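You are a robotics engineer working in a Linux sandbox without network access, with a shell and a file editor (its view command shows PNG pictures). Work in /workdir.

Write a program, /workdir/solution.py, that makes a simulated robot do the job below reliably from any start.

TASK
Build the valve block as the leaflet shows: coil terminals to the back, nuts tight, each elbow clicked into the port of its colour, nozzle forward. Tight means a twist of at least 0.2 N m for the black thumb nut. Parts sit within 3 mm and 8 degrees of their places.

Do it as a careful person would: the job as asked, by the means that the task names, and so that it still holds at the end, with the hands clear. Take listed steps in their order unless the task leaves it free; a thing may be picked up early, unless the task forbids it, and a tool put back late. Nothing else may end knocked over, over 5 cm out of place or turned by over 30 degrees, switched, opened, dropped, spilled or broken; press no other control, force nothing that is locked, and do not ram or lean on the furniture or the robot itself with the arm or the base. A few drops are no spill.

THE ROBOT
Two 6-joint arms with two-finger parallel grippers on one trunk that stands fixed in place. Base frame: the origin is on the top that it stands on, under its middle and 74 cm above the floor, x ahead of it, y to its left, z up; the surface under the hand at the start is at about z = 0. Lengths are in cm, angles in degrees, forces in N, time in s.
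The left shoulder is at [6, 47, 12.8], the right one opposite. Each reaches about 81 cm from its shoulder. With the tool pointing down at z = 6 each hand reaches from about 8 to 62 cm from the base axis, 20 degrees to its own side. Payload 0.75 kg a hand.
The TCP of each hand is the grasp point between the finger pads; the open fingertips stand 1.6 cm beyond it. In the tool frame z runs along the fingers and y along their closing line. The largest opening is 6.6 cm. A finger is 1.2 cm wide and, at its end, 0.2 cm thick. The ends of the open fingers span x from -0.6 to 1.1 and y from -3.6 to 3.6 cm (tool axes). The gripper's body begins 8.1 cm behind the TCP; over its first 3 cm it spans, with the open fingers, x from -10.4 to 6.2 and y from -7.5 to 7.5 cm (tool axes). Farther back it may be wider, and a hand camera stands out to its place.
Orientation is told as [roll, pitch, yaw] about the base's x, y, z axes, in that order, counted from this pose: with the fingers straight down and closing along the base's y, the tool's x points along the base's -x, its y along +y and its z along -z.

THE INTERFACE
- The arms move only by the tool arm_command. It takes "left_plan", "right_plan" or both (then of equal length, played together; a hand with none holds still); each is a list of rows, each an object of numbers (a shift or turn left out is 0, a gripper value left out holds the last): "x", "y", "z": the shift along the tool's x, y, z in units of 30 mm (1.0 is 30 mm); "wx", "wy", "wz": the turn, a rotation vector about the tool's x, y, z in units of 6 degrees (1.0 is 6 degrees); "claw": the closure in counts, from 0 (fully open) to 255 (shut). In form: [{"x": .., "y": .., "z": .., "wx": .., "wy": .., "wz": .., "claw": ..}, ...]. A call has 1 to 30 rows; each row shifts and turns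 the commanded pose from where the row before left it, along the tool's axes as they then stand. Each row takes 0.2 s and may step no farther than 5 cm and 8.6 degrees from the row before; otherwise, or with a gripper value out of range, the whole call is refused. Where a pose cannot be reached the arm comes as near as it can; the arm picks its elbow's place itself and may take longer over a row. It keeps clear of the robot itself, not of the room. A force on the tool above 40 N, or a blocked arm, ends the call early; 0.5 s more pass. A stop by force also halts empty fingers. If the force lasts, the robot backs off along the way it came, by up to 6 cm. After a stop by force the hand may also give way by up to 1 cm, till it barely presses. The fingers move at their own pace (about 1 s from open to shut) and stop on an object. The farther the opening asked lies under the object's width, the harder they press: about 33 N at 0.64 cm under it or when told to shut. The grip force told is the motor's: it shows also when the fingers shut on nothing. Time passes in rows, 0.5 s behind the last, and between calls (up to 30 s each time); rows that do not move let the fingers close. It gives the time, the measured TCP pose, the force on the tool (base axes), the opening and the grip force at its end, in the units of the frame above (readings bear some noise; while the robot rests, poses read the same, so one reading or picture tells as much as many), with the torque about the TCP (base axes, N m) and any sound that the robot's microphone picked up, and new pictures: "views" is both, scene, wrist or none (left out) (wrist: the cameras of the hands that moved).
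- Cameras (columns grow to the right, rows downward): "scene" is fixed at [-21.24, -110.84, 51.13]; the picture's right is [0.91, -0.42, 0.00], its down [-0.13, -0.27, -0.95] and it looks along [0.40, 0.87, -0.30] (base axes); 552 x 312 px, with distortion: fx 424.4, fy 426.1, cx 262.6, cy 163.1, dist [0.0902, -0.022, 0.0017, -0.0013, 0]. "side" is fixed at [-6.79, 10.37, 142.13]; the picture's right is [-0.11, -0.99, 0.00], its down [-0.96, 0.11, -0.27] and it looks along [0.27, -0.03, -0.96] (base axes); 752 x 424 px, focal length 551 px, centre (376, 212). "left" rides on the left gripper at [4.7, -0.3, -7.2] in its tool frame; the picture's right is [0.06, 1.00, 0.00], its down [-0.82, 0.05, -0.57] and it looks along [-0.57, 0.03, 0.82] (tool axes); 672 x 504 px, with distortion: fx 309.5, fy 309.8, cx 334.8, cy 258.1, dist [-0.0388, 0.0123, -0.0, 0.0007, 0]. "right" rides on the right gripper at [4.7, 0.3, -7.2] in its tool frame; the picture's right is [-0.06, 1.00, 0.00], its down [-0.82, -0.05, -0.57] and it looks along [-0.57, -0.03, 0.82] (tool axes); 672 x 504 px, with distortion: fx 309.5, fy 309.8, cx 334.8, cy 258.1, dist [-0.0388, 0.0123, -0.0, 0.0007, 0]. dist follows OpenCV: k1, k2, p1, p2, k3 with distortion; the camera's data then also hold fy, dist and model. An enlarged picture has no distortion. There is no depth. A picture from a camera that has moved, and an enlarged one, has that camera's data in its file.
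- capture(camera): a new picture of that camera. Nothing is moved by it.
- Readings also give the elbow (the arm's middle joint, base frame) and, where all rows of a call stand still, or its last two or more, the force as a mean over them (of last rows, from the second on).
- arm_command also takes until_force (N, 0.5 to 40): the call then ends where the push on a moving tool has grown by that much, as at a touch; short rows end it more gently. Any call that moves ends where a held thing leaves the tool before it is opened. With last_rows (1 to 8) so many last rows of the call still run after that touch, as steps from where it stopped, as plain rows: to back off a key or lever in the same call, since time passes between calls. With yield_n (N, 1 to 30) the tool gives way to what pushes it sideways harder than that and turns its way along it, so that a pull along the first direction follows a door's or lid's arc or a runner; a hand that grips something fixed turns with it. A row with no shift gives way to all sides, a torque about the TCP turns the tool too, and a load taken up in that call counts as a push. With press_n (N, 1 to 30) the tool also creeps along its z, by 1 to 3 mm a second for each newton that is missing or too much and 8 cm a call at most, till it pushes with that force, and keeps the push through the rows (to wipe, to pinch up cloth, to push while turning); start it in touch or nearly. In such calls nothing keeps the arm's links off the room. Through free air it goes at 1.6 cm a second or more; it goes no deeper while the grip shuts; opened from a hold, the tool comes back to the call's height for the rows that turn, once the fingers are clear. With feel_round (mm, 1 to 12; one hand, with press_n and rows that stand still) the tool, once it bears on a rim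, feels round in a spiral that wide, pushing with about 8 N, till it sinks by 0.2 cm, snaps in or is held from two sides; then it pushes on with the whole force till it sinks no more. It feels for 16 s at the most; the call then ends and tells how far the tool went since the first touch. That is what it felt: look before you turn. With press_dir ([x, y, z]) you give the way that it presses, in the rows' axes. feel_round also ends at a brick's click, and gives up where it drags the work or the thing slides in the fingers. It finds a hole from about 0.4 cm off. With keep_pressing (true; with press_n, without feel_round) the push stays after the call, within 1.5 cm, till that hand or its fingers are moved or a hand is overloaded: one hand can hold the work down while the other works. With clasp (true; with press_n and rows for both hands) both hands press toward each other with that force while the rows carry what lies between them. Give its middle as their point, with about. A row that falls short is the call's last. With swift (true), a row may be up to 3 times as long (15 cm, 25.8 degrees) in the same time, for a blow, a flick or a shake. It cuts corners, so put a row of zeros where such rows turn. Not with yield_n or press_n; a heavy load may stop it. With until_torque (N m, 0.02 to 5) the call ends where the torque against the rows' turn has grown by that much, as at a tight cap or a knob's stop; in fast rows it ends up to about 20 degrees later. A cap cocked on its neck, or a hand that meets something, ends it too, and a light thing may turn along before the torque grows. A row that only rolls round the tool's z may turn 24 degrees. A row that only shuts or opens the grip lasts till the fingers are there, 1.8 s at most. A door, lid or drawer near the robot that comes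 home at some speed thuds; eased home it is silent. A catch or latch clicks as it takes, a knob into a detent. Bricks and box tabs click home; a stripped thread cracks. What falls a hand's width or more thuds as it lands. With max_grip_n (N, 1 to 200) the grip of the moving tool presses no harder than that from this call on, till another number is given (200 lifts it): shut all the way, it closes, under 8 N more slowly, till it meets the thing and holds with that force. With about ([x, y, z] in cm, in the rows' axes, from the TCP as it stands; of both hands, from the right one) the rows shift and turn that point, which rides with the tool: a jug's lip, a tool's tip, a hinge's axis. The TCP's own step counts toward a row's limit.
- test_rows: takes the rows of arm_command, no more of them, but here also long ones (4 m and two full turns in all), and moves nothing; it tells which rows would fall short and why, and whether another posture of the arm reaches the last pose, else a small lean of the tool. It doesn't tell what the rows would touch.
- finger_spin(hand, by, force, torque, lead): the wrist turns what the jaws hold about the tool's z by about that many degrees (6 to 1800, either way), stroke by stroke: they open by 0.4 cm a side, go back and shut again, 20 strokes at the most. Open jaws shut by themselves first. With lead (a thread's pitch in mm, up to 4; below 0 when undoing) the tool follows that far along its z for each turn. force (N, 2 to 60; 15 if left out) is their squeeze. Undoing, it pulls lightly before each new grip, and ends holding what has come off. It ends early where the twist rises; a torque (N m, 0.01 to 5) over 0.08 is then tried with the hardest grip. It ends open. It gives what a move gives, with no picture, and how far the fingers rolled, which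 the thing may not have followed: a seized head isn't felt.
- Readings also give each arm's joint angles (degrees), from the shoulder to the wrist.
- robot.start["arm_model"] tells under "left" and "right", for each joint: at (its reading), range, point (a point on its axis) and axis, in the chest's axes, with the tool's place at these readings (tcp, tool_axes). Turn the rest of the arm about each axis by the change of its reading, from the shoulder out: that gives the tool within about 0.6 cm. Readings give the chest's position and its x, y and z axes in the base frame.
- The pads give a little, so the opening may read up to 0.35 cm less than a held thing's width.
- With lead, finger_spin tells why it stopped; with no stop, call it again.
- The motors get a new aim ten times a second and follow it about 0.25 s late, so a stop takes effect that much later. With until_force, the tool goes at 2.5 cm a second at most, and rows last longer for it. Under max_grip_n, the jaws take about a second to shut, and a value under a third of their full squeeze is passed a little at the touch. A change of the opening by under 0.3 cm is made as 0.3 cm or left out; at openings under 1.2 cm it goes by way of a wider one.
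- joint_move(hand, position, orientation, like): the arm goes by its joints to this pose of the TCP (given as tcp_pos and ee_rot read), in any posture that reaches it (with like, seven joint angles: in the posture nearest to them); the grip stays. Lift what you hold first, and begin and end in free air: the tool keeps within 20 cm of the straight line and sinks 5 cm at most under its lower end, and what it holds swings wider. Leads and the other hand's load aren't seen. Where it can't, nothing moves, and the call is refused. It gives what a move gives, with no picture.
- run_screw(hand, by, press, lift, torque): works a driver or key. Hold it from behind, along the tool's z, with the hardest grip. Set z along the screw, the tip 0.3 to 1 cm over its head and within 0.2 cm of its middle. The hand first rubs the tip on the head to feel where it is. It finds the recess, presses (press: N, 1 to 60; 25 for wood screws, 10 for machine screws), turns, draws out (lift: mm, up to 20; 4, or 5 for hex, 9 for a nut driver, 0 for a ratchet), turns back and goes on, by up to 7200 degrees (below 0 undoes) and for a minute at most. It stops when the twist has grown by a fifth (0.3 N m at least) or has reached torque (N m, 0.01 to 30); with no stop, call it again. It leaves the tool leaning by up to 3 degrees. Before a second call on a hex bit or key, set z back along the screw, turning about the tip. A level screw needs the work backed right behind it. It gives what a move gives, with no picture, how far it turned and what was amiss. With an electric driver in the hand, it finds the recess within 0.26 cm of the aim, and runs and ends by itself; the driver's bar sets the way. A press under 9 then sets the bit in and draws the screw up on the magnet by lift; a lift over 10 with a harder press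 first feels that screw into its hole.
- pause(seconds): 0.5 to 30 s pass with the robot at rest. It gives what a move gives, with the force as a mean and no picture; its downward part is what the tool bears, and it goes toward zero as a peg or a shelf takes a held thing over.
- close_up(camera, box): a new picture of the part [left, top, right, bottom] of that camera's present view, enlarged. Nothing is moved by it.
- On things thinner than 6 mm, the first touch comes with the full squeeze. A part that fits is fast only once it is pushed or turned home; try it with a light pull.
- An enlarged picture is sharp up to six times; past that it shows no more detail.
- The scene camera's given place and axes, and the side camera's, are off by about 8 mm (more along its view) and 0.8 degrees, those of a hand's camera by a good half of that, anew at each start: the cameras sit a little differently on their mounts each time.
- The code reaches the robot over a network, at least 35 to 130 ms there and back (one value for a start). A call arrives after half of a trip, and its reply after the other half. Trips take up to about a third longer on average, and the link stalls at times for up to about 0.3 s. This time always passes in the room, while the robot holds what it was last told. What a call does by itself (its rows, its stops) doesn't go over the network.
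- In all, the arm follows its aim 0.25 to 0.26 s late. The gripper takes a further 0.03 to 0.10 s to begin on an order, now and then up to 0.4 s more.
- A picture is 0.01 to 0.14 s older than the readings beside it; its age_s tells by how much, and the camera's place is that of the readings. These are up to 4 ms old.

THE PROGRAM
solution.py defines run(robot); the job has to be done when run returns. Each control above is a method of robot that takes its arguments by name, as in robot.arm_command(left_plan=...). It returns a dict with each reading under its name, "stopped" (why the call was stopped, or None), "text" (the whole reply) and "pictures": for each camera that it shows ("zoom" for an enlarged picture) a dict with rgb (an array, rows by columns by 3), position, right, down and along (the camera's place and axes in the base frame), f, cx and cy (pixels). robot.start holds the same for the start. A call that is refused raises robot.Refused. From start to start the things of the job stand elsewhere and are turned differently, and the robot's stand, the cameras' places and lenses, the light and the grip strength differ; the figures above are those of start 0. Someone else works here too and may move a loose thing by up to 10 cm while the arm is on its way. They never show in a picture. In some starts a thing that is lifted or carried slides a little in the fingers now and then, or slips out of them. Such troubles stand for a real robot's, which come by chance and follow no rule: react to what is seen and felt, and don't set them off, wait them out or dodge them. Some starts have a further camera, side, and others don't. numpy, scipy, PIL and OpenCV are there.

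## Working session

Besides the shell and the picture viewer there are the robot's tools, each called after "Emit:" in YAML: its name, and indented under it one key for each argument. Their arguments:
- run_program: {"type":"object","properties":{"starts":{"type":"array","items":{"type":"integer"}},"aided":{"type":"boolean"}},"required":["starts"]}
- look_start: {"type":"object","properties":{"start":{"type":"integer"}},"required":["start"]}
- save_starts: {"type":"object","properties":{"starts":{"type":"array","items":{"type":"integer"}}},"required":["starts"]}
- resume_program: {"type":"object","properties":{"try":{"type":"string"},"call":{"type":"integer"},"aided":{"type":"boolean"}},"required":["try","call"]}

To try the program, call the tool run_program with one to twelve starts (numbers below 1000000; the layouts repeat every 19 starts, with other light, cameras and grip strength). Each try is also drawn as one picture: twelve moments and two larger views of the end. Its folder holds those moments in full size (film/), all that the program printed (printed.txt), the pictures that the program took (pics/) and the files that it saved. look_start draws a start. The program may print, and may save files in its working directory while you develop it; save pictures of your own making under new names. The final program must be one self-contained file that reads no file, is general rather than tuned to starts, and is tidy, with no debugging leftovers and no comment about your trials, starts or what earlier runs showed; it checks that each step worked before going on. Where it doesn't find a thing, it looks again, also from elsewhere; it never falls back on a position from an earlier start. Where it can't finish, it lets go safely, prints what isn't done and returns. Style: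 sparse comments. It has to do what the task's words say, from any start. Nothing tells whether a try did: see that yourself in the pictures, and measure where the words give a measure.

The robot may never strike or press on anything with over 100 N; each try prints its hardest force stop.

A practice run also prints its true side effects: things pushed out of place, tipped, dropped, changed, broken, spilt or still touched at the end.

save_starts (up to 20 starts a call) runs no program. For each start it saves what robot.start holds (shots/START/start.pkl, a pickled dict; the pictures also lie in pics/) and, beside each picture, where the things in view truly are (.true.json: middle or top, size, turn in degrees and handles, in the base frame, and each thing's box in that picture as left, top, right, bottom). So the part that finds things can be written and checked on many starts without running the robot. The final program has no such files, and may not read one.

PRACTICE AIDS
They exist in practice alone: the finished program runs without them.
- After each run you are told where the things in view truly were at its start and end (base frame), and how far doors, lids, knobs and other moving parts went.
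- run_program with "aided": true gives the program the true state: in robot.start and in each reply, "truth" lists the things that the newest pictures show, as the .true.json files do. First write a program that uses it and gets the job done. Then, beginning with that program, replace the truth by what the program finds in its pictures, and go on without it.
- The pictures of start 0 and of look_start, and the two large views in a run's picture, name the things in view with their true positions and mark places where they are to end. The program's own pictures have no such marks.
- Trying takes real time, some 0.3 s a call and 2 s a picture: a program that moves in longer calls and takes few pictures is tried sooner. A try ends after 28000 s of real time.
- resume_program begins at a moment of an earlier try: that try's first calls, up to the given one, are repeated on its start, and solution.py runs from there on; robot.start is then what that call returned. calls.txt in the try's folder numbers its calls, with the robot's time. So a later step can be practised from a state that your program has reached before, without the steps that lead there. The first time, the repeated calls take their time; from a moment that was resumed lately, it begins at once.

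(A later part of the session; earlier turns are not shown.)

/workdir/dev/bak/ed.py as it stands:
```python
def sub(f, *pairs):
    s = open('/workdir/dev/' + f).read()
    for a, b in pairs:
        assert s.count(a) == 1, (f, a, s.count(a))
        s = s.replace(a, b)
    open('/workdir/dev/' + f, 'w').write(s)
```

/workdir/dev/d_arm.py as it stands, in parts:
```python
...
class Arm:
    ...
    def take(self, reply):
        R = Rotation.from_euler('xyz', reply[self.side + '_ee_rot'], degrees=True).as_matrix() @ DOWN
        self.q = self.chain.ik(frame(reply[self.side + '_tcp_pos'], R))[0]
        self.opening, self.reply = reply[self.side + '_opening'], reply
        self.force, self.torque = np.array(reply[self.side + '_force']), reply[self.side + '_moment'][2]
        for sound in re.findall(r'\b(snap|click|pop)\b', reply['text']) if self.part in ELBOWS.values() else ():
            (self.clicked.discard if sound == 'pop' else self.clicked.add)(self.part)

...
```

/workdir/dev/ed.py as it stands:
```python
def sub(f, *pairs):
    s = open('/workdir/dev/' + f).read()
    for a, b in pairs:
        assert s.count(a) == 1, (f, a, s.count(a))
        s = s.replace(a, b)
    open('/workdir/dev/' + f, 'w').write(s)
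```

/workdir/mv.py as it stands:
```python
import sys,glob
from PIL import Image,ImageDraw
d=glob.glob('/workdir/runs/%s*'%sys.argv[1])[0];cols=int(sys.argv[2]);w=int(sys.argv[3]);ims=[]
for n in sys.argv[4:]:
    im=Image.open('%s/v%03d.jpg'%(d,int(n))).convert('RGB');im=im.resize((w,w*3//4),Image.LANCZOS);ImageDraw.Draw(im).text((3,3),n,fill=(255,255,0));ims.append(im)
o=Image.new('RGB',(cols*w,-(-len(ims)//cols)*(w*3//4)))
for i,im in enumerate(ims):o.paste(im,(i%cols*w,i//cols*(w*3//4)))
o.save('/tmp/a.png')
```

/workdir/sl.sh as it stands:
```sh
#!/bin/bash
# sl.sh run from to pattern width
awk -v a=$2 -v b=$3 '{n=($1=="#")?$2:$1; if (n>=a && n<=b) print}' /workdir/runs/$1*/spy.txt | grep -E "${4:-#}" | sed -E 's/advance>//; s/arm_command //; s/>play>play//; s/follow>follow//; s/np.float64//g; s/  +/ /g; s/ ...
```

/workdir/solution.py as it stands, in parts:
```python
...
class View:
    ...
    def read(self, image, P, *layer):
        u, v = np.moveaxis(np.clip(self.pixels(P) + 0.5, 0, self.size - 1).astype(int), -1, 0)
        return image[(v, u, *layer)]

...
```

Emit:
run_program:
  starts: [317,321,324,327,336,343,354,74,87,47,341]

```text
start 317: the program ran to its end; ended at 1526 s after 882 calls; force stops 0; side effects: none; picture: runs/078_start317/film.png
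truly, at the start (base frame, cm): valve plunger middle [33.6, 23.0, 1.4], turned -9.0 degrees; valve coil middle [50.4, 6.9, 1.4], turned 153.0 degrees; valve plunger middle [35.6, 30.2, 1.4], turned -109.0 degrees; valve coil middle [20.8, 29.8, 1.4], turned -65.0 degrees; valve plunger middle [28.4, 17.8, 1.4], turned 58.0 degrees; valve coil middle [22.1, 19.1, 1.4], turned -130.0 degrees; valve plunger middle [26.9, 9.4, 1.4], turned 103.0 degrees; valve coil middle [28.8, 37.9, 1.4], turned -91.0 degrees; clamp bar middle [32.1, 0.9, 0.5], turned -96.0 degrees; red hose elbow middle [32.0, -33.7, 0.8], turned 83.0 degrees; yellow hose elbow middle [58.5, -39.9, 0.8], turned -7.0 degrees; green hose elbow middle [48.0, -38.2, 0.8], turned -28.0 degrees; blue hose elbow middle [24.4, -15.8, 0.8], turned 7.0 degrees; black thumb nut middle [30.4, -22.8, 0.8], turned 110.0 degrees; black thumb nut middle [50.4, -5.5, 0.8], turned -9.0 degrees; air manifold middle [41.4, 0.0, 4.6], turned -90.0 degrees
truly, at the end (base frame, cm): valve coil middle [42.2, 5.9, 4.4], turned -91.0 degrees; valve coil middle [42.2, -6.0, 4.4], turned -90.0 degrees; valve coil middle [42.2, -2.1, 4.4], turned -90.0 degrees; valve coil middle [42.2, 2.0, 4.4], turned -91.0 degrees; clamp bar middle [41.9, 0.0, 6.2], turned -90.0 degrees; red hose elbow middle [37.8, 6.0, 3.3], turned -90.0 degrees; yellow hose elbow middle [37.8, 2.0, 3.3], turned -90.0 degrees; green hose elbow middle [37.8, -2.0, 3.3], turned -90.0 degrees; blue hose elbow middle [37.8, -6.0, 3.3], turned -90.0 degrees; black thumb nut middle [41.9, -9.6, 7.5], turned 86.0 degrees; black thumb nut middle [41.9, 9.6, 7.4], turned 99.0 degrees
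The valve block is built.
882 calls; 0 events:

start 321: the program ran to its end; ended at 1441 s after 856 calls; force stops 0; side effects: none; picture: runs/078_start321/film.png
truly, at the start (base frame, cm): valve plunger middle [22.1, 24.0, 1.4], turned -155.0 degrees; valve coil middle [17.7, 19.5, 1.4], turned 103.0 degrees; valve plunger middle [25.3, 21.6, 1.4], turned -151.0 degrees; valve coil middle [21.2, 31.4, 1.4], turned -85.0 degrees; valve plunger middle [9.1, 31.1, 1.4], turned 173.0 degrees; valve coil middle [4.7, 19.2, 1.4], turned -149.0 degrees; valve plunger middle [51.3, 38.0, 1.4], turned -59.0 degrees; valve coil middle [20.3, 37.2, 1.4], turned -28.0 degrees; clamp bar middle [0.0, -15.6, 0.5], turned -34.0 degrees; red hose elbow middle [27.0, -14.8, 0.8], turned 168.0 degrees; yellow hose elbow middle [46.7, -19.9, 0.8], turned -81.0 degrees; green hose elbow middle [25.2, -28.5, 0.8], turned -123.0 degrees; blue hose elbow middle [31.7, -20.3, 2.2], turned -90.0 degrees; black thumb nut middle [26.1, -22.3, 0.8], turned -52.0 degrees; black thumb nut middle [21.1, -41.5, 0.8], turned -174.0 degrees; leaflet middle [48.0, 8.5, 13.3], turned -84.0 degrees
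truly, at the end (base frame, cm): valve plunger middle [26.9, 3.0, 4.4], turned -118.0 degrees; valve coil middle [27.1, 11.0, 4.4], turned -90.0 degrees; valve plunger middle [26.9, 11.0, 4.4], turned -146.0 degrees; valve coil middle [27.1, 3.0, 4.4], turned -90.0 degrees; valve plunger middle [26.9, 7.0, 4.4], turned -168.0 degrees; valve coil middle [27.2, -1.0, 4.4], turned -90.0 degrees; valve coil middle [27.2, 7.0, 4.4], turned -90.0 degrees; clamp bar middle [26.9, 5.1, 6.2], turned -90.0 degrees; red hose elbow middle [22.8, 11.0, 3.3], turned -90.0 degrees; yellow hose elbow middle [22.8, 7.0, 3.3], turned -90.0 degrees; green hose elbow middle [22.8, 3.0, 3.3], turned -90.0 degrees; blue hose elbow middle [22.8, -1.0, 3.3], turned -90.0 degrees; black thumb nut middle [26.9, -4.6, 7.5], turned -89.0 degrees; black thumb nut middle [26.9, 14.6, 7.4], turned -156.0 degrees; hex bolt middle [46.5, -46.7, 0.9], turned -89.0 degrees; parts bin middle [50.0, -50.0, 4.3], turned -88.0 degrees
The valve block is built.
856 calls; 0 events:

start 324: the program ran to its end; ended at 1381 s after 834 calls; force stops 0; side effects: none; picture: runs/078_start324/film.png
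truly, at the start (base frame, cm): valve plunger middle [26.5, 33.8, 1.4], turned -108.0 degrees; valve coil middle [25.3, 18.4, 1.4], turned -55.0 degrees; valve plunger middle [30.5, 39.3, 1.4], turned 126.0 degrees; valve coil middle [31.3, 15.9, 1.4], turned -78.0 degrees; valve plunger middle [15.7, 8.2, 1.4], turned 39.0 degrees; valve coil middle [23.6, 27.7, 1.4], turned 110.0 degrees; valve plunger middle [21.3, 22.9, 1.4], turned 137.0 degrees; valve coil middle [12.1, 33.2, 1.4], turned 133.0 degrees; clamp bar middle [21.4, -1.9, 0.5], turned -97.0 degrees; red hose elbow middle [50.0, -24.5, 0.8], turned -163.0 degrees; yellow hose elbow middle [28.2, -18.5, 0.8], turned 64.0 degrees; green hose elbow middle [29.3, -39.4, 0.8], turned 141.0 degrees; blue hose elbow middle [46.0, -31.2, 0.8], turned 111.0 degrees; black thumb nut middle [31.2, -26.2, 0.8], turned -132.0 degrees; black thumb nut middle [23.0, -22.1, 0.8], turned -179.0 degrees; leaflet middle [48.7, 6.9, 13.3], turned -94.0 degrees
truly, at the end (base frame, cm): valve coil middle [32.1, 2.0, 4.4], turned -93.0 degrees; valve coil middle [32.2, -2.0, 4.4], turned -90.0 degrees; valve plunger middle [31.9, 2.0, 4.4], turned 132.0 degrees; valve coil middle [32.1, -6.0, 4.4], turned -90.0 degrees; valve plunger middle [31.9, 5.9, 4.4], turned 169.0 degrees; valve coil middle [32.2, 6.0, 4.4], turned -91.0 degrees; clamp bar middle [31.8, 0.0, 6.2], turned -90.0 degrees; red hose elbow middle [27.8, 6.0, 3.3], turned -90.0 degrees; yellow hose elbow middle [27.8, 2.0, 3.3], turned -91.0 degrees; green hose elbow middle [27.8, -2.0, 3.3], turned -90.0 degrees; blue hose elbow middle [27.8, -6.0, 3.3], turned -90.0 degrees; black thumb nut middle [31.9, 9.6, 7.4], turned 20.0 degrees; black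 thumb nut middle [31.9, -9.6, 7.5], turned 138.0 degrees; hex bolt middle [51.5, -51.7, 0.9], turned -89.0 degrees; hex bolt middle [56.0, -51.6, 0.9], turned -89.0 degrees; parts bin middle [55.0, -55.0, 4.3], turned -88.0 degrees
Setback: the bar slipped out of the fingers.
Setback: the nut is not where it was.
The valve block is built.
834 calls; 2 events: 335 bar slipped out of fingers; 373 nut is not where it was

start 327: the program ran to its end; ended at 1511 s after 896 calls; force stops 0; side effects: none; picture: runs/078_start327/film.png
truly, at the start (base frame, cm): valve plunger middle [34.8, 9.8, 1.4], turned 83.0 degrees; valve coil middle [26.6, 23.6, 1.4], turned 97.0 degrees; valve coil middle [19.6, 34.2, 1.4], turned -79.0 degrees; valve plunger middle [27.2, 31.8, 1.4], turned 16.0 degrees; valve coil middle [7.9, 22.6, 1.4], turned -115.0 degrees; valve plunger middle [17.7, 17.5, 1.4], turned -168.0 degrees; valve coil middle [24.6, 41.2, 1.4], turned 16.0 degrees; clamp bar middle [10.3, 4.2, 0.5], turned -99.0 degrees; red hose elbow middle [25.0, -18.5, 0.8], turned -144.0 degrees; yellow hose elbow middle [38.8, -18.5, 0.8], turned 179.0 degrees; green hose elbow middle [44.4, -33.2, 0.8], turned -85.0 degrees; blue hose elbow middle [12.0, -21.6, 0.8], turned -47.0 degrees; black thumb nut middle [4.9, -15.0, 0.8], turned -147.0 degrees; black thumb nut middle [20.5, -12.3, 0.8], turned -59.0 degrees; air manifold middle [26.4, 5.0, 4.6], turned -90.0 degrees; leaflet middle [50.1, 12.6, 13.3], turned -90.0 degrees
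truly, at the end (base frame, cm): valve plunger middle [26.9, -1.0, 4.4], turned 127.0 degrees; valve coil middle [27.1, 7.0, 4.4], turned -89.0 degrees; valve coil middle [27.1, 11.0, 4.4], turned -90.0 degrees; valve plunger middle [26.9, 3.0, 4.4], turned 17.0 degrees; valve coil middle [27.1, -1.0, 4.4], turned -91.0 degrees; valve plunger middle [26.9, 7.0, 4.4], turned -124.0 degrees; valve coil middle [27.1, 3.0, 4.4], turned -91.0 degrees; clamp bar middle [26.9, 5.0, 6.2], turned -90.0 degrees; red hose elbow middle [22.8, 11.0, 3.3], turned -90.0 degrees; yellow hose elbow middle [22.8, 7.0, 3.3], turned -91.0 degrees; green hose elbow middle [22.8, 3.0, 3.3], turned -90.0 degrees; blue hose elbow middle [22.8, -1.0, 3.3], turned -90.0 degrees; black thumb nut middle [26.9, 14.6, 7.4], turned -27.0 degrees; black thumb nut middle [26.9, -4.6, 7.5], turned -88.0 degrees; hex bolt middle [46.5, -46.7, 0.9], turned -89.0 degrees; parts bin middle [50.0, -50.0, 4.3], turned -88.0 degrees
The valve block is built.
896 calls; 0 events:

start 336: the program ran to its end; ended at 1513 s after 893 calls; force stops 0; side effects: none; picture: runs/078_start336/film.png
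truly, at the start (base frame, cm): valve plunger middle [33.6, 23.0, 1.4], turned -9.0 degrees; valve coil middle [50.4, 6.9, 1.4], turned 153.0 degrees; valve plunger middle [35.6, 30.2, 1.4], turned -109.0 degrees; valve coil middle [20.8, 29.8, 1.4], turned -65.0 degrees; valve plunger middle [28.4, 17.8, 1.4], turned 58.0 degrees; valve coil middle [22.1, 19.1, 1.4], turned -130.0 degrees; valve plunger middle [26.9, 9.4, 1.4], turned 103.0 degrees; valve coil middle [28.8, 37.9, 1.4], turned -91.0 degrees; clamp bar middle [32.1, 0.9, 0.5], turned -96.0 degrees; red hose elbow middle [32.0, -33.7, 0.8], turned 83.0 degrees; yellow hose elbow middle [58.5, -39.9, 0.8], turned -7.0 degrees; green hose elbow middle [48.0, -38.2, 0.8], turned -28.0 degrees; blue hose elbow middle [24.4, -15.8, 0.8], turned 7.0 degrees; black thumb nut middle [30.4, -22.8, 0.8], turned 110.0 degrees; black thumb nut middle [50.4, -5.5, 0.8], turned -9.0 degrees; air manifold middle [41.4, 0.0, 4.6], turned -90.0 degrees
truly, at the end (base frame, cm): valve plunger middle [41.9, -2.0, 4.4], turned -38.0 degrees; valve coil middle [42.1, 6.0, 4.4], turned -90.0 degrees; valve plunger middle [41.9, 6.0, 4.4], turned -98.0 degrees; valve coil middle [42.2, -2.0, 4.4], turned -90.0 degrees; valve plunger middle [41.9, 2.0, 4.4], turned 79.0 degrees; valve coil middle [42.1, 2.0, 4.4], turned -89.0 degrees; valve plunger middle [41.9, -6.0, 4.4], turned 59.0 degrees; valve coil middle [42.2, -6.0, 4.4], turned -90.0 degrees; clamp bar middle [41.9, 0.0, 6.2], turned -90.0 degrees; red hose elbow middle [37.8, 6.0, 3.3], turned -90.0 degrees; yellow hose elbow middle [37.8, 2.0, 3.3], turned -90.0 degrees; green hose elbow middle [37.8, -2.0, 3.3], turned -90.0 degrees; blue hose elbow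 middle [37.8, -6.0, 3.3], turned -90.0 degrees; black thumb nut middle [41.9, -9.6, 7.5], turned 85.0 degrees; black thumb nut middle [41.9, 9.6, 7.4], turned 96.0 degrees
The valve block is built.
893 calls; 0 events:

start 343: the program ran to its end; ended at 1359 s after 823 calls; force stops 0; side effects: none; picture: runs/078_start343/film.png
truly, at the start (base frame, cm): valve plunger middle [26.5, 33.8, 1.4], turned -108.0 degrees; valve coil middle [25.3, 18.4, 1.4], turned -55.0 degrees; valve plunger middle [30.5, 39.3, 1.4], turned 126.0 degrees; valve coil middle [31.3, 15.9, 1.4], turned -78.0 degrees; valve plunger middle [15.7, 8.2, 1.4], turned 39.0 degrees; valve coil middle [23.6, 27.7, 1.4], turned 110.0 degrees; valve plunger middle [21.3, 22.9, 1.4], turned 137.0 degrees; valve coil middle [12.1, 33.2, 1.4], turned 133.0 degrees; clamp bar middle [21.4, -1.9, 0.5], turned -97.0 degrees; red hose elbow middle [50.0, -24.5, 0.8], turned -163.0 degrees; yellow hose elbow middle [28.2, -18.5, 0.8], turned 64.0 degrees; green hose elbow middle [29.3, -39.4, 0.8], turned 141.0 degrees; blue hose elbow middle [46.0, -31.2, 0.8], turned 111.0 degrees; black thumb nut middle [31.2, -26.2, 0.8], turned -132.0 degrees; black thumb nut middle [23.0, -22.1, 0.8], turned -179.0 degrees; leaflet middle [48.7, 6.9, 13.3], turned -94.0 degrees
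truly, at the end (base frame, cm): valve plunger middle [31.9, -2.0, 4.4], turned -96.0 degrees; valve coil middle [32.1, 2.0, 4.4], turned -93.0 degrees; valve plunger middle [31.9, -6.0, 4.4], turned 103.0 degrees; valve coil middle [32.2, -2.0, 4.4], turned -90.0 degrees; valve coil middle [32.2, -6.0, 4.4], turned -90.0 degrees; valve plunger middle [31.9, 2.0, 4.4], turned 167.0 degrees; valve coil middle [32.1, 6.0, 4.4], turned -90.0 degrees; clamp bar middle [31.9, 0.0, 6.2], turned -90.0 degrees; red hose elbow middle [27.8, 6.0, 3.3], turned -90.0 degrees; yellow hose elbow middle [27.8, 2.0, 3.3], turned -90.0 degrees; green hose elbow middle [27.8, -2.0, 3.3], turned -90.0 degrees; blue hose elbow middle [27.8, -6.0, 3.3], turned -90.0 degrees; black thumb nut middle [31.9, -9.6, 7.5], turned -140.0 degrees; black thumb nut middle [31.9, 9.6, 7.4], turned -24.0 degrees; air fitting middle [48.2, 52.2, 1.2], turned -94.0 degrees; hex bolt middle [51.5, -51.7, 0.9], turned -89.0 degrees
Setback: the green elbow is not where it was.
The valve block is built.
823 calls; 2 events: 674 green elbow is not where it was; 677 gone

start 354: the program ran to its end; ended at 1609 s after 984 calls; force stops 0; side effects: none; picture: runs/078_start354/film.png
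truly, at the start (base frame, cm): valve plunger middle [29.1, 14.9, 1.4], turned -174.0 degrees; valve coil middle [35.5, 22.7, 1.4], turned -91.0 degrees; valve plunger middle [42.1, 38.4, 1.4], turned -35.0 degrees; valve coil middle [36.4, 28.0, 1.4], turned -83.0 degrees; valve plunger middle [26.1, -1.2, 1.4], turned -63.0 degrees; valve coil middle [19.9, 18.1, 1.4], turned -13.0 degrees; valve plunger middle [19.8, 22.3, 1.4], turned -57.0 degrees; valve coil middle [29.4, 31.1, 1.4], turned -64.0 degrees; clamp bar middle [49.7, 5.1, 0.5], turned 88.0 degrees; red hose elbow middle [60.9, -20.1, 0.8], turned 148.0 degrees; yellow hose elbow middle [53.2, -18.0, 0.8], turned -28.0 degrees; green hose elbow middle [54.7, -31.6, 0.8], turned -46.0 degrees; blue hose elbow middle [60.9, -30.6, 0.8], turned 100.0 degrees; black thumb nut middle [28.6, -15.9, 0.8], turned 71.0 degrees; black thumb nut middle [35.1, -20.3, 0.8], turned -163.0 degrees; air manifold middle [41.4, 0.0, 4.6], turned -90.0 degrees
truly, at the end (base frame, cm): valve coil middle [42.2, 6.0, 4.4], turned -91.0 degrees; valve coil middle [42.2, -6.0, 4.4], turned -90.0 degrees; valve coil middle [42.2, 2.0, 4.4], turned -92.0 degrees; valve coil middle [42.2, -2.0, 4.4], turned -90.0 degrees; clamp bar middle [41.9, 0.1, 6.2], turned 90.0 degrees; red hose elbow middle [37.8, 6.0, 3.3], turned -90.0 degrees; yellow hose elbow middle [37.8, 2.0, 3.3], turned -90.0 degrees; green hose elbow middle [37.8, -2.0, 3.3], turned -90.0 degrees; blue hose elbow middle [37.8, -6.0, 3.3], turned -90.0 degrees; black thumb nut middle [41.9, -9.6, 7.5], turned 52.0 degrees; black thumb nut middle [41.9, 9.6, 7.4], turned 1.0 degrees
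Setback: the coil is not where it was.
Setback: the coil is not where it was put.
Setback: the green elbow is not where it was put.
The valve block is built.
984 calls; 3 events: 272 coil is not where it was; 366 coil is not where it was put; 818 green elbow is not where it was put

start 74: the program ran to its end; ended at 1412 s after 874 calls; force stops 0; side effects: none; picture: runs/078_start74/film.png
truly, at the start (base frame, cm): valve plunger middle [22.1, 24.0, 1.4], turned -155.0 degrees; valve coil middle [17.7, 19.5, 1.4], turned 103.0 degrees; valve plunger middle [25.3, 21.6, 1.4], turned -151.0 degrees; valve coil middle [21.2, 31.4, 1.4], turned -85.0 degrees; valve plunger middle [9.1, 31.1, 1.4], turned 173.0 degrees; valve coil middle [4.7, 19.2, 1.4], turned -149.0 degrees; valve plunger middle [51.3, 38.0, 1.4], turned -59.0 degrees; valve coil middle [20.3, 37.2, 1.4], turned -28.0 degrees; clamp bar middle [0.0, -15.6, 0.5], turned -34.0 degrees; red hose elbow middle [27.0, -14.8, 0.8], turned 168.0 degrees; yellow hose elbow middle [46.7, -19.9, 0.8], turned -81.0 degrees; green hose elbow middle [25.2, -28.5, 0.8], turned -123.0 degrees; blue hose elbow middle [31.7, -20.3, 2.2], turned -90.0 degrees; black thumb nut middle [26.1, -22.3, 0.8], turned -52.0 degrees; black thumb nut middle [21.1, -41.5, 0.8], turned -174.0 degrees; leaflet middle [48.0, 8.5, 13.3], turned -84.0 degrees
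truly, at the end (base frame, cm): valve plunger middle [26.9, 7.0, 4.4], turned -124.0 degrees; valve coil middle [27.1, 10.9, 4.4], turned -90.0 degrees; valve plunger middle [26.9, 11.0, 4.4], turned -125.0 degrees; valve coil middle [27.1, 2.9, 4.4], turned -90.0 degrees; valve plunger middle [26.9, -1.1, 4.4], turned -168.0 degrees; valve coil middle [27.1, -1.0, 4.4], turned -90.0 degrees; valve coil middle [27.1, 7.0, 4.4], turned -90.0 degrees; clamp bar middle [26.9, 5.0, 6.2], turned -90.0 degrees; red hose elbow middle [22.8, 11.0, 3.3], turned -90.0 degrees; yellow hose elbow middle [22.8, 7.0, 3.3], turned -90.0 degrees; green hose elbow middle [22.8, 3.0, 3.3], turned -90.0 degrees; blue hose elbow middle [22.8, -1.0, 3.3], turned -90.0 degrees; black thumb nut middle [26.9, -4.6, 7.5], turned -94.0 degrees; black thumb nut middle [26.9, 14.6, 7.4], turned -159.0 degrees; hex bolt middle [46.5, -46.7, 0.9], turned -89.0 degrees; parts bin middle [50.0, -50.0, 4.3], turned -88.0 degrees
The valve block is built.
874 calls; 0 events:

start 87: the program ran to its end; ended at 1501 s after 882 calls; force stops 0; side effects: none; picture: runs/078_start87/film.png
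truly, at the start (base frame, cm): valve plunger middle [46.6, 35.0, 1.4], turned 166.0 degrees; valve coil middle [32.8, 16.5, 1.4], turned -161.0 degrees; valve plunger middle [23.9, 20.2, 1.4], turned -64.0 degrees; valve coil middle [32.2, 22.2, 1.4], turned -75.0 degrees; valve plunger middle [11.1, 15.8, 1.4], turned -144.0 degrees; valve coil middle [18.7, 17.0, 1.4], turned -76.0 degrees; valve plunger middle [17.4, 11.7, 1.4], turned 18.0 degrees; valve coil middle [22.9, 28.6, 1.4], turned -31.0 degrees; clamp bar middle [18.1, -6.4, 0.5], turned -86.0 degrees; red hose elbow middle [27.1, -29.5, 0.8], turned 86.0 degrees; yellow hose elbow middle [35.9, -47.6, 0.8], turned 169.0 degrees; green hose elbow middle [48.3, -38.1, 0.8], turned 111.0 degrees; blue hose elbow middle [31.5, -17.6, 0.8], turned 78.0 degrees; black thumb nut middle [47.3, -27.0, 0.8], turned -124.0 degrees; black thumb nut middle [20.2, -42.9, 0.8], turned -84.0 degrees; air manifold middle [31.4, 0.0, 4.6], turned -90.0 degrees
truly, at the end (base frame, cm): valve coil middle [32.2, 6.0, 4.4], turned -90.0 degrees; valve coil middle [32.1, -2.0, 4.4], turned -93.0 degrees; valve coil middle [32.1, -6.0, 4.4], turned -90.0 degrees; valve coil middle [32.2, 2.0, 4.4], turned -90.0 degrees; clamp bar middle [31.9, 0.0, 6.2], turned -90.0 degrees; red hose elbow middle [27.8, 6.0, 3.3], turned -90.0 degrees; yellow hose elbow middle [27.8, 2.0, 3.3], turned -90.0 degrees; green hose elbow middle [27.8, -2.0, 3.3], turned -90.0 degrees; blue hose elbow middle [27.8, -6.0, 3.3], turned -90.0 degrees; black thumb nut middle [31.9, -9.6, 7.5], turned -129.0 degrees; black thumb nut middle [31.9, 9.6, 7.4], turned 20.0 degrees; air fitting middle [48.2, 52.2, 1.2], turned -94.0 degrees;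 hex bolt middle [51.5, -51.7, 0.9], turned -89.0 degrees; leaflet middle [48.3, 11.1, 13.3], turned -94.0 degrees; hex bolt middle [56.1, -51.5, 0.9], turned -89.0 degrees; parts bin middle [55.0, 55.0, 4.3], turned -92.0 degrees
Setback: the coil slipped out of the fingers.
Setback: the red elbow is not where it was.
The valve block is built.
882 calls; 3 events: 286 coil slipped out of fingers; 602 red elbow is not where it was; 605 gone

start 47: the program ran to its end; ended at 1569 s after 958 calls; force stops 0; side effects: none; picture: runs/078_start47/film.png
truly, at the start (base frame, cm): valve plunger middle [2.3, 20.7, 1.4], turned 7.0 degrees; valve coil middle [26.8, 10.9, 1.4], turned -29.0 degrees; valve plunger middle [9.1, 16.0, 1.4], turned 90.0 degrees; valve coil middle [36.4, 25.6, 1.4], turned 123.0 degrees; valve plunger middle [17.0, -7.6, 1.4], turned 126.0 degrees; valve coil middle [14.6, 17.4, 1.4], turned 71.0 degrees; valve plunger middle [6.1, -4.8, 1.4], turned 133.0 degrees; valve coil middle [23.4, 20.0, 1.4], turned 61.0 degrees; clamp bar middle [12.8, 0.6, 0.5], turned -88.0 degrees; red hose elbow middle [22.2, -47.1, 0.8], turned -86.0 degrees; yellow hose elbow middle [36.6, -16.1, 0.8], turned -39.0 degrees; green hose elbow middle [21.3, -22.1, 0.8], turned -21.0 degrees; blue hose elbow middle [48.5, -38.3, 0.8], turned 162.0 degrees; black thumb nut middle [20.8, -39.5, 0.8], turned 97.0 degrees; black thumb nut middle [6.5, -11.5, 0.8], turned -88.0 degrees; leaflet middle [51.2, -1.4, 13.3], turned -89.0 degrees
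truly, at the end (base frame, cm): valve plunger middle [26.9, -3.0, 4.4], turned 11.0 degrees; valve coil middle [27.1, -3.0, 4.4], turned -89.0 degrees; valve plunger middle [26.9, 1.0, 4.4], turned 59.0 degrees; valve coil middle [27.1, -11.0, 4.4], turned -90.0 degrees; valve coil middle [27.1, -7.0, 4.4], turned -91.0 degrees; valve coil middle [27.1, 1.0, 4.4], turned -90.0 degrees; clamp bar middle [26.9, -5.0, 6.2], turned -90.0 degrees; red hose elbow middle [22.8, 1.0, 3.3], turned -90.0 degrees; yellow hose elbow middle [22.8, -3.0, 3.3], turned -89.0 degrees; green hose elbow middle [22.8, -7.0, 3.3], turned -90.0 degrees; blue hose elbow middle [22.8, -11.0, 3.3], turned -90.0 degrees; black thumb nut middle [26.9, 4.6, 7.4], turned -162.0 degrees; black thumb nut middle [26.9, -14.6, 7.5], turned -50.0 degrees; air fitting middle [43.2, 47.2, 1.2], turned -94.0 degrees; parts bin middle [50.0, 50.0, 4.3], turned -92.0 degrees; hex bolt middle [46.5, -56.7, 0.9], turned -89.0 degrees
Setback: the coil slipped out of the fingers.
The valve block is built.
958 calls; 1 events: 314 coil slipped out of fingers

start 341: the program ran to its end; ended at 1540 s after 939 calls; force stops 0; side effects: none; picture: runs/078_start341/film.png
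truly, at the start (base frame, cm): valve plunger middle [10.5, 20.3, 1.4], turned -61.0 degrees; valve coil middle [19.5, 21.9, 1.4], turned 44.0 degrees; valve plunger middle [28.7, 11.3, 1.4], turned 133.0 degrees; valve coil middle [39.7, 27.6, 1.4], turned -136.0 degrees; valve plunger middle [23.5, 35.2, 1.4], turned 153.0 degrees; valve coil middle [4.5, 12.2, 1.4], turned -140.0 degrees; valve plunger middle [29.5, -6.3, 1.4], turned -28.0 degrees; valve coil middle [12.2, 31.6, 1.4], turned -138.0 degrees; clamp bar middle [8.0, -5.1, 0.5], turned -87.0 degrees; red hose elbow middle [26.2, -17.4, 1.3], turned 163.0 degrees; yellow hose elbow middle [29.4, -11.8, 0.8], turned 5.0 degrees; green hose elbow middle [35.8, -26.0, 0.8], turned 5.0 degrees; blue hose elbow middle [20.9, -24.2, 0.8], turned -69.0 degrees; black thumb nut middle [13.7, -0.8, 0.8], turned 53.0 degrees; black thumb nut middle [12.2, -28.9, 0.8], turned 102.0 degrees; leaflet middle [44.5, 1.2, 13.3], turned -89.0 degrees
truly, at the end (base frame, cm): valve plunger middle [21.9, 6.0, 4.4], turned -79.0 degrees; valve coil middle [22.2, 2.0, 4.4], turned -90.0 degrees; valve plunger middle [21.9, -2.0, 4.4], turned -141.0 degrees; valve coil middle [22.2, -6.0, 4.4], turned -90.0 degrees; valve plunger middle [21.9, 2.0, 4.4], turned -149.0 degrees; valve coil middle [22.2, 6.0, 4.4], turned -90.0 degrees; valve plunger middle [21.9, -6.0, 4.4], turned -147.0 degrees; valve coil middle [22.2, -2.0, 4.4], turned -90.0 degrees; clamp bar middle [21.9, 0.1, 6.2], turned -90.0 degrees; red hose elbow middle [17.8, 6.0, 3.3], turned -90.0 degrees; yellow hose elbow middle [17.8, 2.0, 3.3], turned -90.0 degrees; green hose elbow middle [17.8, -2.0, 3.3], turned -90.0 degrees; blue hose elbow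 middle [17.8, -6.0, 3.3], turned -90.0 degrees; black thumb nut middle [21.9, 9.6, 7.4], turned -111.0 degrees; black thumb nut middle [21.9, -9.6, 7.5], turned 93.0 degrees; air fitting middle [38.2, 52.2, 1.2], turned -94.0 degrees
Setback: the red elbow slipped out of the fingers.
The valve block is built.
939 calls; 2 events: 264 gone; 621 red elbow slipped out of fingers
```

```bash
cd /workdir; ./sl.sh 078_start354 340 400 '#' 260 | head -32; echo; ./sl.sh 078_start354 790 860 '#' 260 | head -36; python3 mv.py 078_start354 3 600 363 366 818
```

```text
 # 344 inspect coil [41.83 36.14 1.4 ] 0.75/0.85/0.7 0.67/0.75/0.2 0.67/0.74/0.2 0.66/0.75/0.2 0.56/0.12/0.2 0.56/0.19/0.4 0.54/0.22/0.2 0.54/0.19/0.2 [ 0.05 -0.1 0. -0.16 0.35 3.33 -0. ]
 # 346 pick left cost 5.88 tilt 0.39 width 2.8 4.6 True True
 # 347 hover 0.55 [-0.01 0.03 -0. 0.23 -0.68 0.06 0. ]
 # 354 gripped [ 0.04 0.01 0.08 0.1 0.08 -0.01] 2.73 2.8 [-2.8 1.5 0. ]
 # 356 in hand 0.61 [ 0.05 0. -0. -0.03 -1.05 0.1 -0. ]
 # 358 put stop [29.78 0.13 0. ] 0.0 4
 # 359 in hand 0.65 [ 0. 0. 0. -0.08 0.09 -0.08 0. ]
 # 362 released 4.13 [-0.5 0.6 -3.5]
 # 363 left coil 0.23 [0.25 0.09] [ 0.07 -0.13 0.25 0.38 -0.48 0.09 0.01] [0.23]
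 # 366 left coil 0.28 [ 0.04 -0.04] [ 0.17 -0.05 0.04 0.37 1.23 -0.04 0.01] [0.28]
 # 366 TROUBLE the coil is not where it was put
 # 369 === checkpoint coil
 # 373 inspect coil [30.4 0.28 1.4 ] 0.78/0.80/0.7 0.73/0.75/0.2 0.73/0.70/0.3 0.69/0.77/0.2 0.64/0.14/0.3 0.60/0.22/0.3 0.60/0.10/0.3 0.59/0.20/0.2 0.33/0.14/0.2 [ 0.07 0.04 -0. 0.18 -0.05 0.05 0. ]
 # 377 pick right cost 1.57 tilt 5.04 width 2.8 4.6 True True
 # 378 hover 0.66 [-0.02 0.02 0.02 -0.47 -0.69 -0.09 -0.01]
 # 383 gripped [ 0.06 0.18 0.08 -0.33 0.14 0.04] 2.73 2.8 [ 0. -0.6 5.3]
 # 385 in hand 0.62 [ 0.02 0. -0.03 0.58 -0.37 -0.48 -0. ]
 # 387 put final [41.93 -6.01 3.4 ] 2.3 0.0
 # 388 in hand 0.57 [ 0. 0. -0.01 0. 0.3 -0.03 -0. ]
 # 389 target 0.93 289 [-0.03 0.05 0. 0.09 0.12 0.03 0. ]
 # 395 INSERTED 0: 0.5 0.0 0.08 -3.9 F-0; 0: -0.3 0.3 0.20 -10.5 F1; 0: -0.5 0.2 0.26 -20.0 F2; 0: -0.4 0.2 0.21 -26.9 F3; -0.39
 # 398 released 3.74 [-6.6 -6.7 -1.5]
 # 399 target 0.8 248 [-0. 0.06 0.02 -0. 0.07 0.02 -0. ]
 # 399 left coil 0.56 [-0.03 -0.07] [-0.01 -0. -0.03 -0.02 -0.03 -0.07 -0. ] [0.56 0.56]
 # 399 === checkpoint bar

 # 793 target 0.86 177 [ 0.04 0.02 -0.05 -0.07 0.03 -0.01 0. ]
 # 793 left yellow elbow 0.84 [ 0.2 -0.26] [-0.01 -0.03 -0.2 -0.18 0.25 -0.26 0.01] [0.84 0.84 0.82 0.31 0.4 0.51 0.52 0.44 0.41 0.42 0.53 0.54 0.36 0.41 0.52 0.53 0.33 0.36 0.83]
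 # 793 === checkpoint green elbow
 # 799 inspect green elbow [ 54.73 -31.61 0.8 ] 0.84/0.84/0.0 0.80/0.24/0.0 0.63/0.89/0.0 0.61/0.47/0.0 0.61/0.60/0.0 0.59/0.62/0.0 0.59/0.24/0.0 0.59/0.28/0.0 0.58/0.50/0.0 [-0.14 0.1 -0.01 -0.06 0.32 6.68 0. ]
 # 801 pick right cost 16.66 tilt 0.33 width 3.2 5.0 True True
 # 802 hover 0.87 [ 0.01 0.01 -0.01 0.27 -0.09 0.07 0. ]
 # 805 gripped [ 0.01 0.04 0.03 -0.13 0.08 0.14] 3.09 3.2 [ 0.1 -0.5 1. ]
 # 807 in hand 0.67 [-0. -0. -0.05 -0.23 0.03 0.06 -0. ]
 # 810 put stop [21.18 -0.18 0.8 ] 0.0 4
 # 811 in hand 0.61 [-0.05 -0. 0.07 -0.38 0.13 -0.18 0.01]
 # 814 released 4.58 [ 0.4 0.5 -3.4]
 # 815 left green elbow 0.24 [0.02 0.49] [-0.25 -0.17 0.75 -0.24 -0.7 -0.2 0.01] [0.24]
 # 818 left green elbow 0.19 [-0.34 0.12] [-0.25 0.25 -0.28 0.13 -0.06 -9.68 -0. ] [0.19]
 # 818 TROUBLE the green elbow is not where it was put
 # 824 === checkpoint green elbow
 # 828 inspect green elbow [21.57 0.06 0.8 ] 0.88/0.90/0.0 0.81/0.38/0.0 0.67/0.90/0.0 0.65/0.39/0.0 0.60/0.17/0.0 0.60/0.54/0.0 0.59/0.24/0.0 0.59/0.68/0.0 0.59/0.60/0.0 [-0.08 0.13 0.01 0.26 -0.1 1.77 -0.01]
 # 830 pick right cost 11.38 tilt 50.17 width 3.2 4.2 True True
 # 831 hover 0.58 [ 0.02 0.11 0.05 -0.15 0.14 -2.51 -0.01]
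 # 835 gripped [ 0.05 -0.09 -0.12 0.35 -0.26 -0.47] 3.09 3.2 [-1.2 -1.5 1.6]
 # 837 in hand 0.78 [ 0.02 0. -0.04 -0.93 0.54 -0.42 -0.01]
 # 840 put stop [ 47.54 -25.31 1.89] 1.3 2
 # 841 in hand 0.78 [ 0.02 -0. -0.03 0.14 0.32 -0.19 -0. ]
 # 842 target 0.91 292 [ 0.05 -0. -0.06 0.09 0.01 0.02 0. ]
 # 847 INSERTED 0: -0.9 0.2 0.08 -3.0 F-2; 0: -0.0 0.0 0.05 -6.5 F0; 0: -0.2 0.2 0.20 -13.2 F4; -0.02
 # 850 released 4.6 [-0.2 0.3 -2.8]
 # 851 target 0.85 311 [ 0.04 -0.03 -0.04 -0.05 -0.01 0.01 0. ]
 # 851 left green elbow 0.82 [0. 0.05] [ 0.03 0.02 0. -0.45 0.32 0.05 -0. ] [0.82]
 # 851 === checkpoint green elbow
 # 853 pick right cost 0.78 tilt 0.0 width 1.6 3.4 True True
 # 854 hover 0.9 [ 0. 0.05 -0.01 -0. 0.13 0.02 0. ]
 # 859 gripped [ 0.23 -0.05 0.06 -0.01 0.95 -0.16] 1.48 1.6 [-3.8 -2.6 0.4]
```

```bash
cd /workdir/dev; cat strip.py; python3 strip.py /workdir/solution.py; cp /workdir/solution.py bak/solution_079.py; cd /workdir; wc -l solution.py; awk 'length>120' solution.py; grep -nE 'note\(|show\(|checkpoint|pickle|truth|#D|open\(|SPY|opt\.json|import ' solution.py; python3 -m pyflakes solution.py 2>&1 | head; grep -n '#' solution.py | grep -v -- '-----'; python3 - <<'EOF'
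import ast, re
src = open('/workdir/solution.py').read()
tree = ast.parse(src)
names = [n.name for n in ast.walk(tree) if isinstance(n, (ast.FunctionDef, ast.ClassDef))]
names += [t.id for n in tree.body if isinstance(n, ast.Assign) for tt in n.targets for t in ast.walk(tt) if isinstance(t, ast.Name)]
print([n for n in set(names) if len(re.findall(r'\b%s\b' % n, src)) < 2])
attrs = {n.attr for n in ast.walk(tree) if isinstance(n, ast.Attribute) and isinstance(n.ctx, ast.Store)}
loads = {n.attr for n in ast.walk(tree) if isinstance(n, ast.Attribute) and isinstance(n.ctx, ast.Load)}
print(attrs - loads)
EOF
```

```text
import re, sys
src = ''.join(open('/workdir/dev/' + f).read() for f in 'a_geo.py b_shape.py b2_things.py c_view.py c2_find.py d_arm.py d2_ground.py f_bench.py g_plan.py h_job.py'.split())
out = [l for l in src.split('\n') if not re.match(r'\s*(note|show|checkpoint)\(', l) and not l.endswith('#D')]
open(sys.argv[1], 'w').write('\n'.join(out))
1831 solution.py
2:import itertools
3:import re
5:import cv2
6:import numpy as np
7:from scipy.optimize import least_squares, lsq_linear
8:from scipy.spatial import ConvexHull
9:from scipy.spatial.transform import Rotation
python3.13: No module named pyflakes
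145:# How the logarithm of the colour changes on crossing an edge inward.
229:NUT_GRIP = 7.95  # pads at this height hold the knob all the way down the thread
231:TIP, WIDE = 1.6, 6.62  # the fingertips' place along the tool, and their widest opening
392:# Colours as logarithms of red and of blue over green, once the mat's has been brought to its own.
713:    WAIST = -75.5, 63  # farther round, the arm would meet its own foot
714:    SLACK = np.array([0.3, 0.55, 0.4, 0.2, 0.25, 0.35])  # how far friction keeps each joint behind its aim
715:    STIFFNESS = np.array([5, 5, 3, 1, 1, 1])  # N m a degree
716:    DOUBT = np.r_[[1, 0.4, 0.4, 2.5, 2.5, 2.5], [0.2, 0.2],  # the joints' offsets and sag
717:                  [0.35, 0.35, 0.5, 0.5, 0.5, 0.5], [1.5, 0.4, 0.2, 0.1, 0.1, 0.2]]  # the camera's mount, the stand
776:        home = self.chain.ik(tool(self.chain.shoulder + (35, 0, -5)))[0]  # here the tip is where it is read
936:            if ground.free(self.locate(across), wide, self.load, 2).all():  # a stretched arm hangs low
1095:        for T, end in itertools.product(self.racks, (-9, 9)):  # a rack's bolts look like plungers
1445:        if kind is COIL:  # its colours look alike when it stands on its head
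1550:            tilts = (0, 5, -5) + (12, -12, 25, -25) * (kind is not NUT)  # a nut's outline fits many tilts
1648:        for short in 0.06, 0.25, 0, 0.35:  # pressing drives the tip of a leaning hand forward
1653:            for height in 4, 1.5:  # it may have tilted in the fingers
1670:        # A part that binds this near its seat is let go: pulling it back could lift the manifold.
1742:            if not arm.roll((0 if bearing else first) - arm.q[5], 23, until_torque=0.25):  # a finger met the bar
1811:            self.bench.built.remove(thing)  # a later elbow's fitting may have turned it
[]
{'near', 'lean', 'torque'}
```

```bash
cd /workdir/dev; cat > e_tq.py <<'EOF'
from ed import sub
sub('d_arm.py', ('''        self.opening, self.reply = reply[self.side + '_opening'], reply
        self.force, self.torque = np.array(reply[self.side + '_force']), reply[self.side + '_moment'][2]
''', '''        self.opening, self.force = reply[self.side + '_opening'], np.array(reply[self.side + '_force'])
        self.reply = reply
        self.torque = reply[self.side + '_moment'][2]  #D
'''))
EOF
PYTHONPATH=. python3 e_tq.py; python3 strip.py /workdir/solution.py; cp /workdir/solution.py bak/solution_079.py; cd /workdir; python3 -c "import solution" && grep -n '\.torque' solution.py; md5sum solution.py; rm -rf __pycache__
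```

```text
4f35f2dd421f23c6edd61845dff393da  solution.py
```

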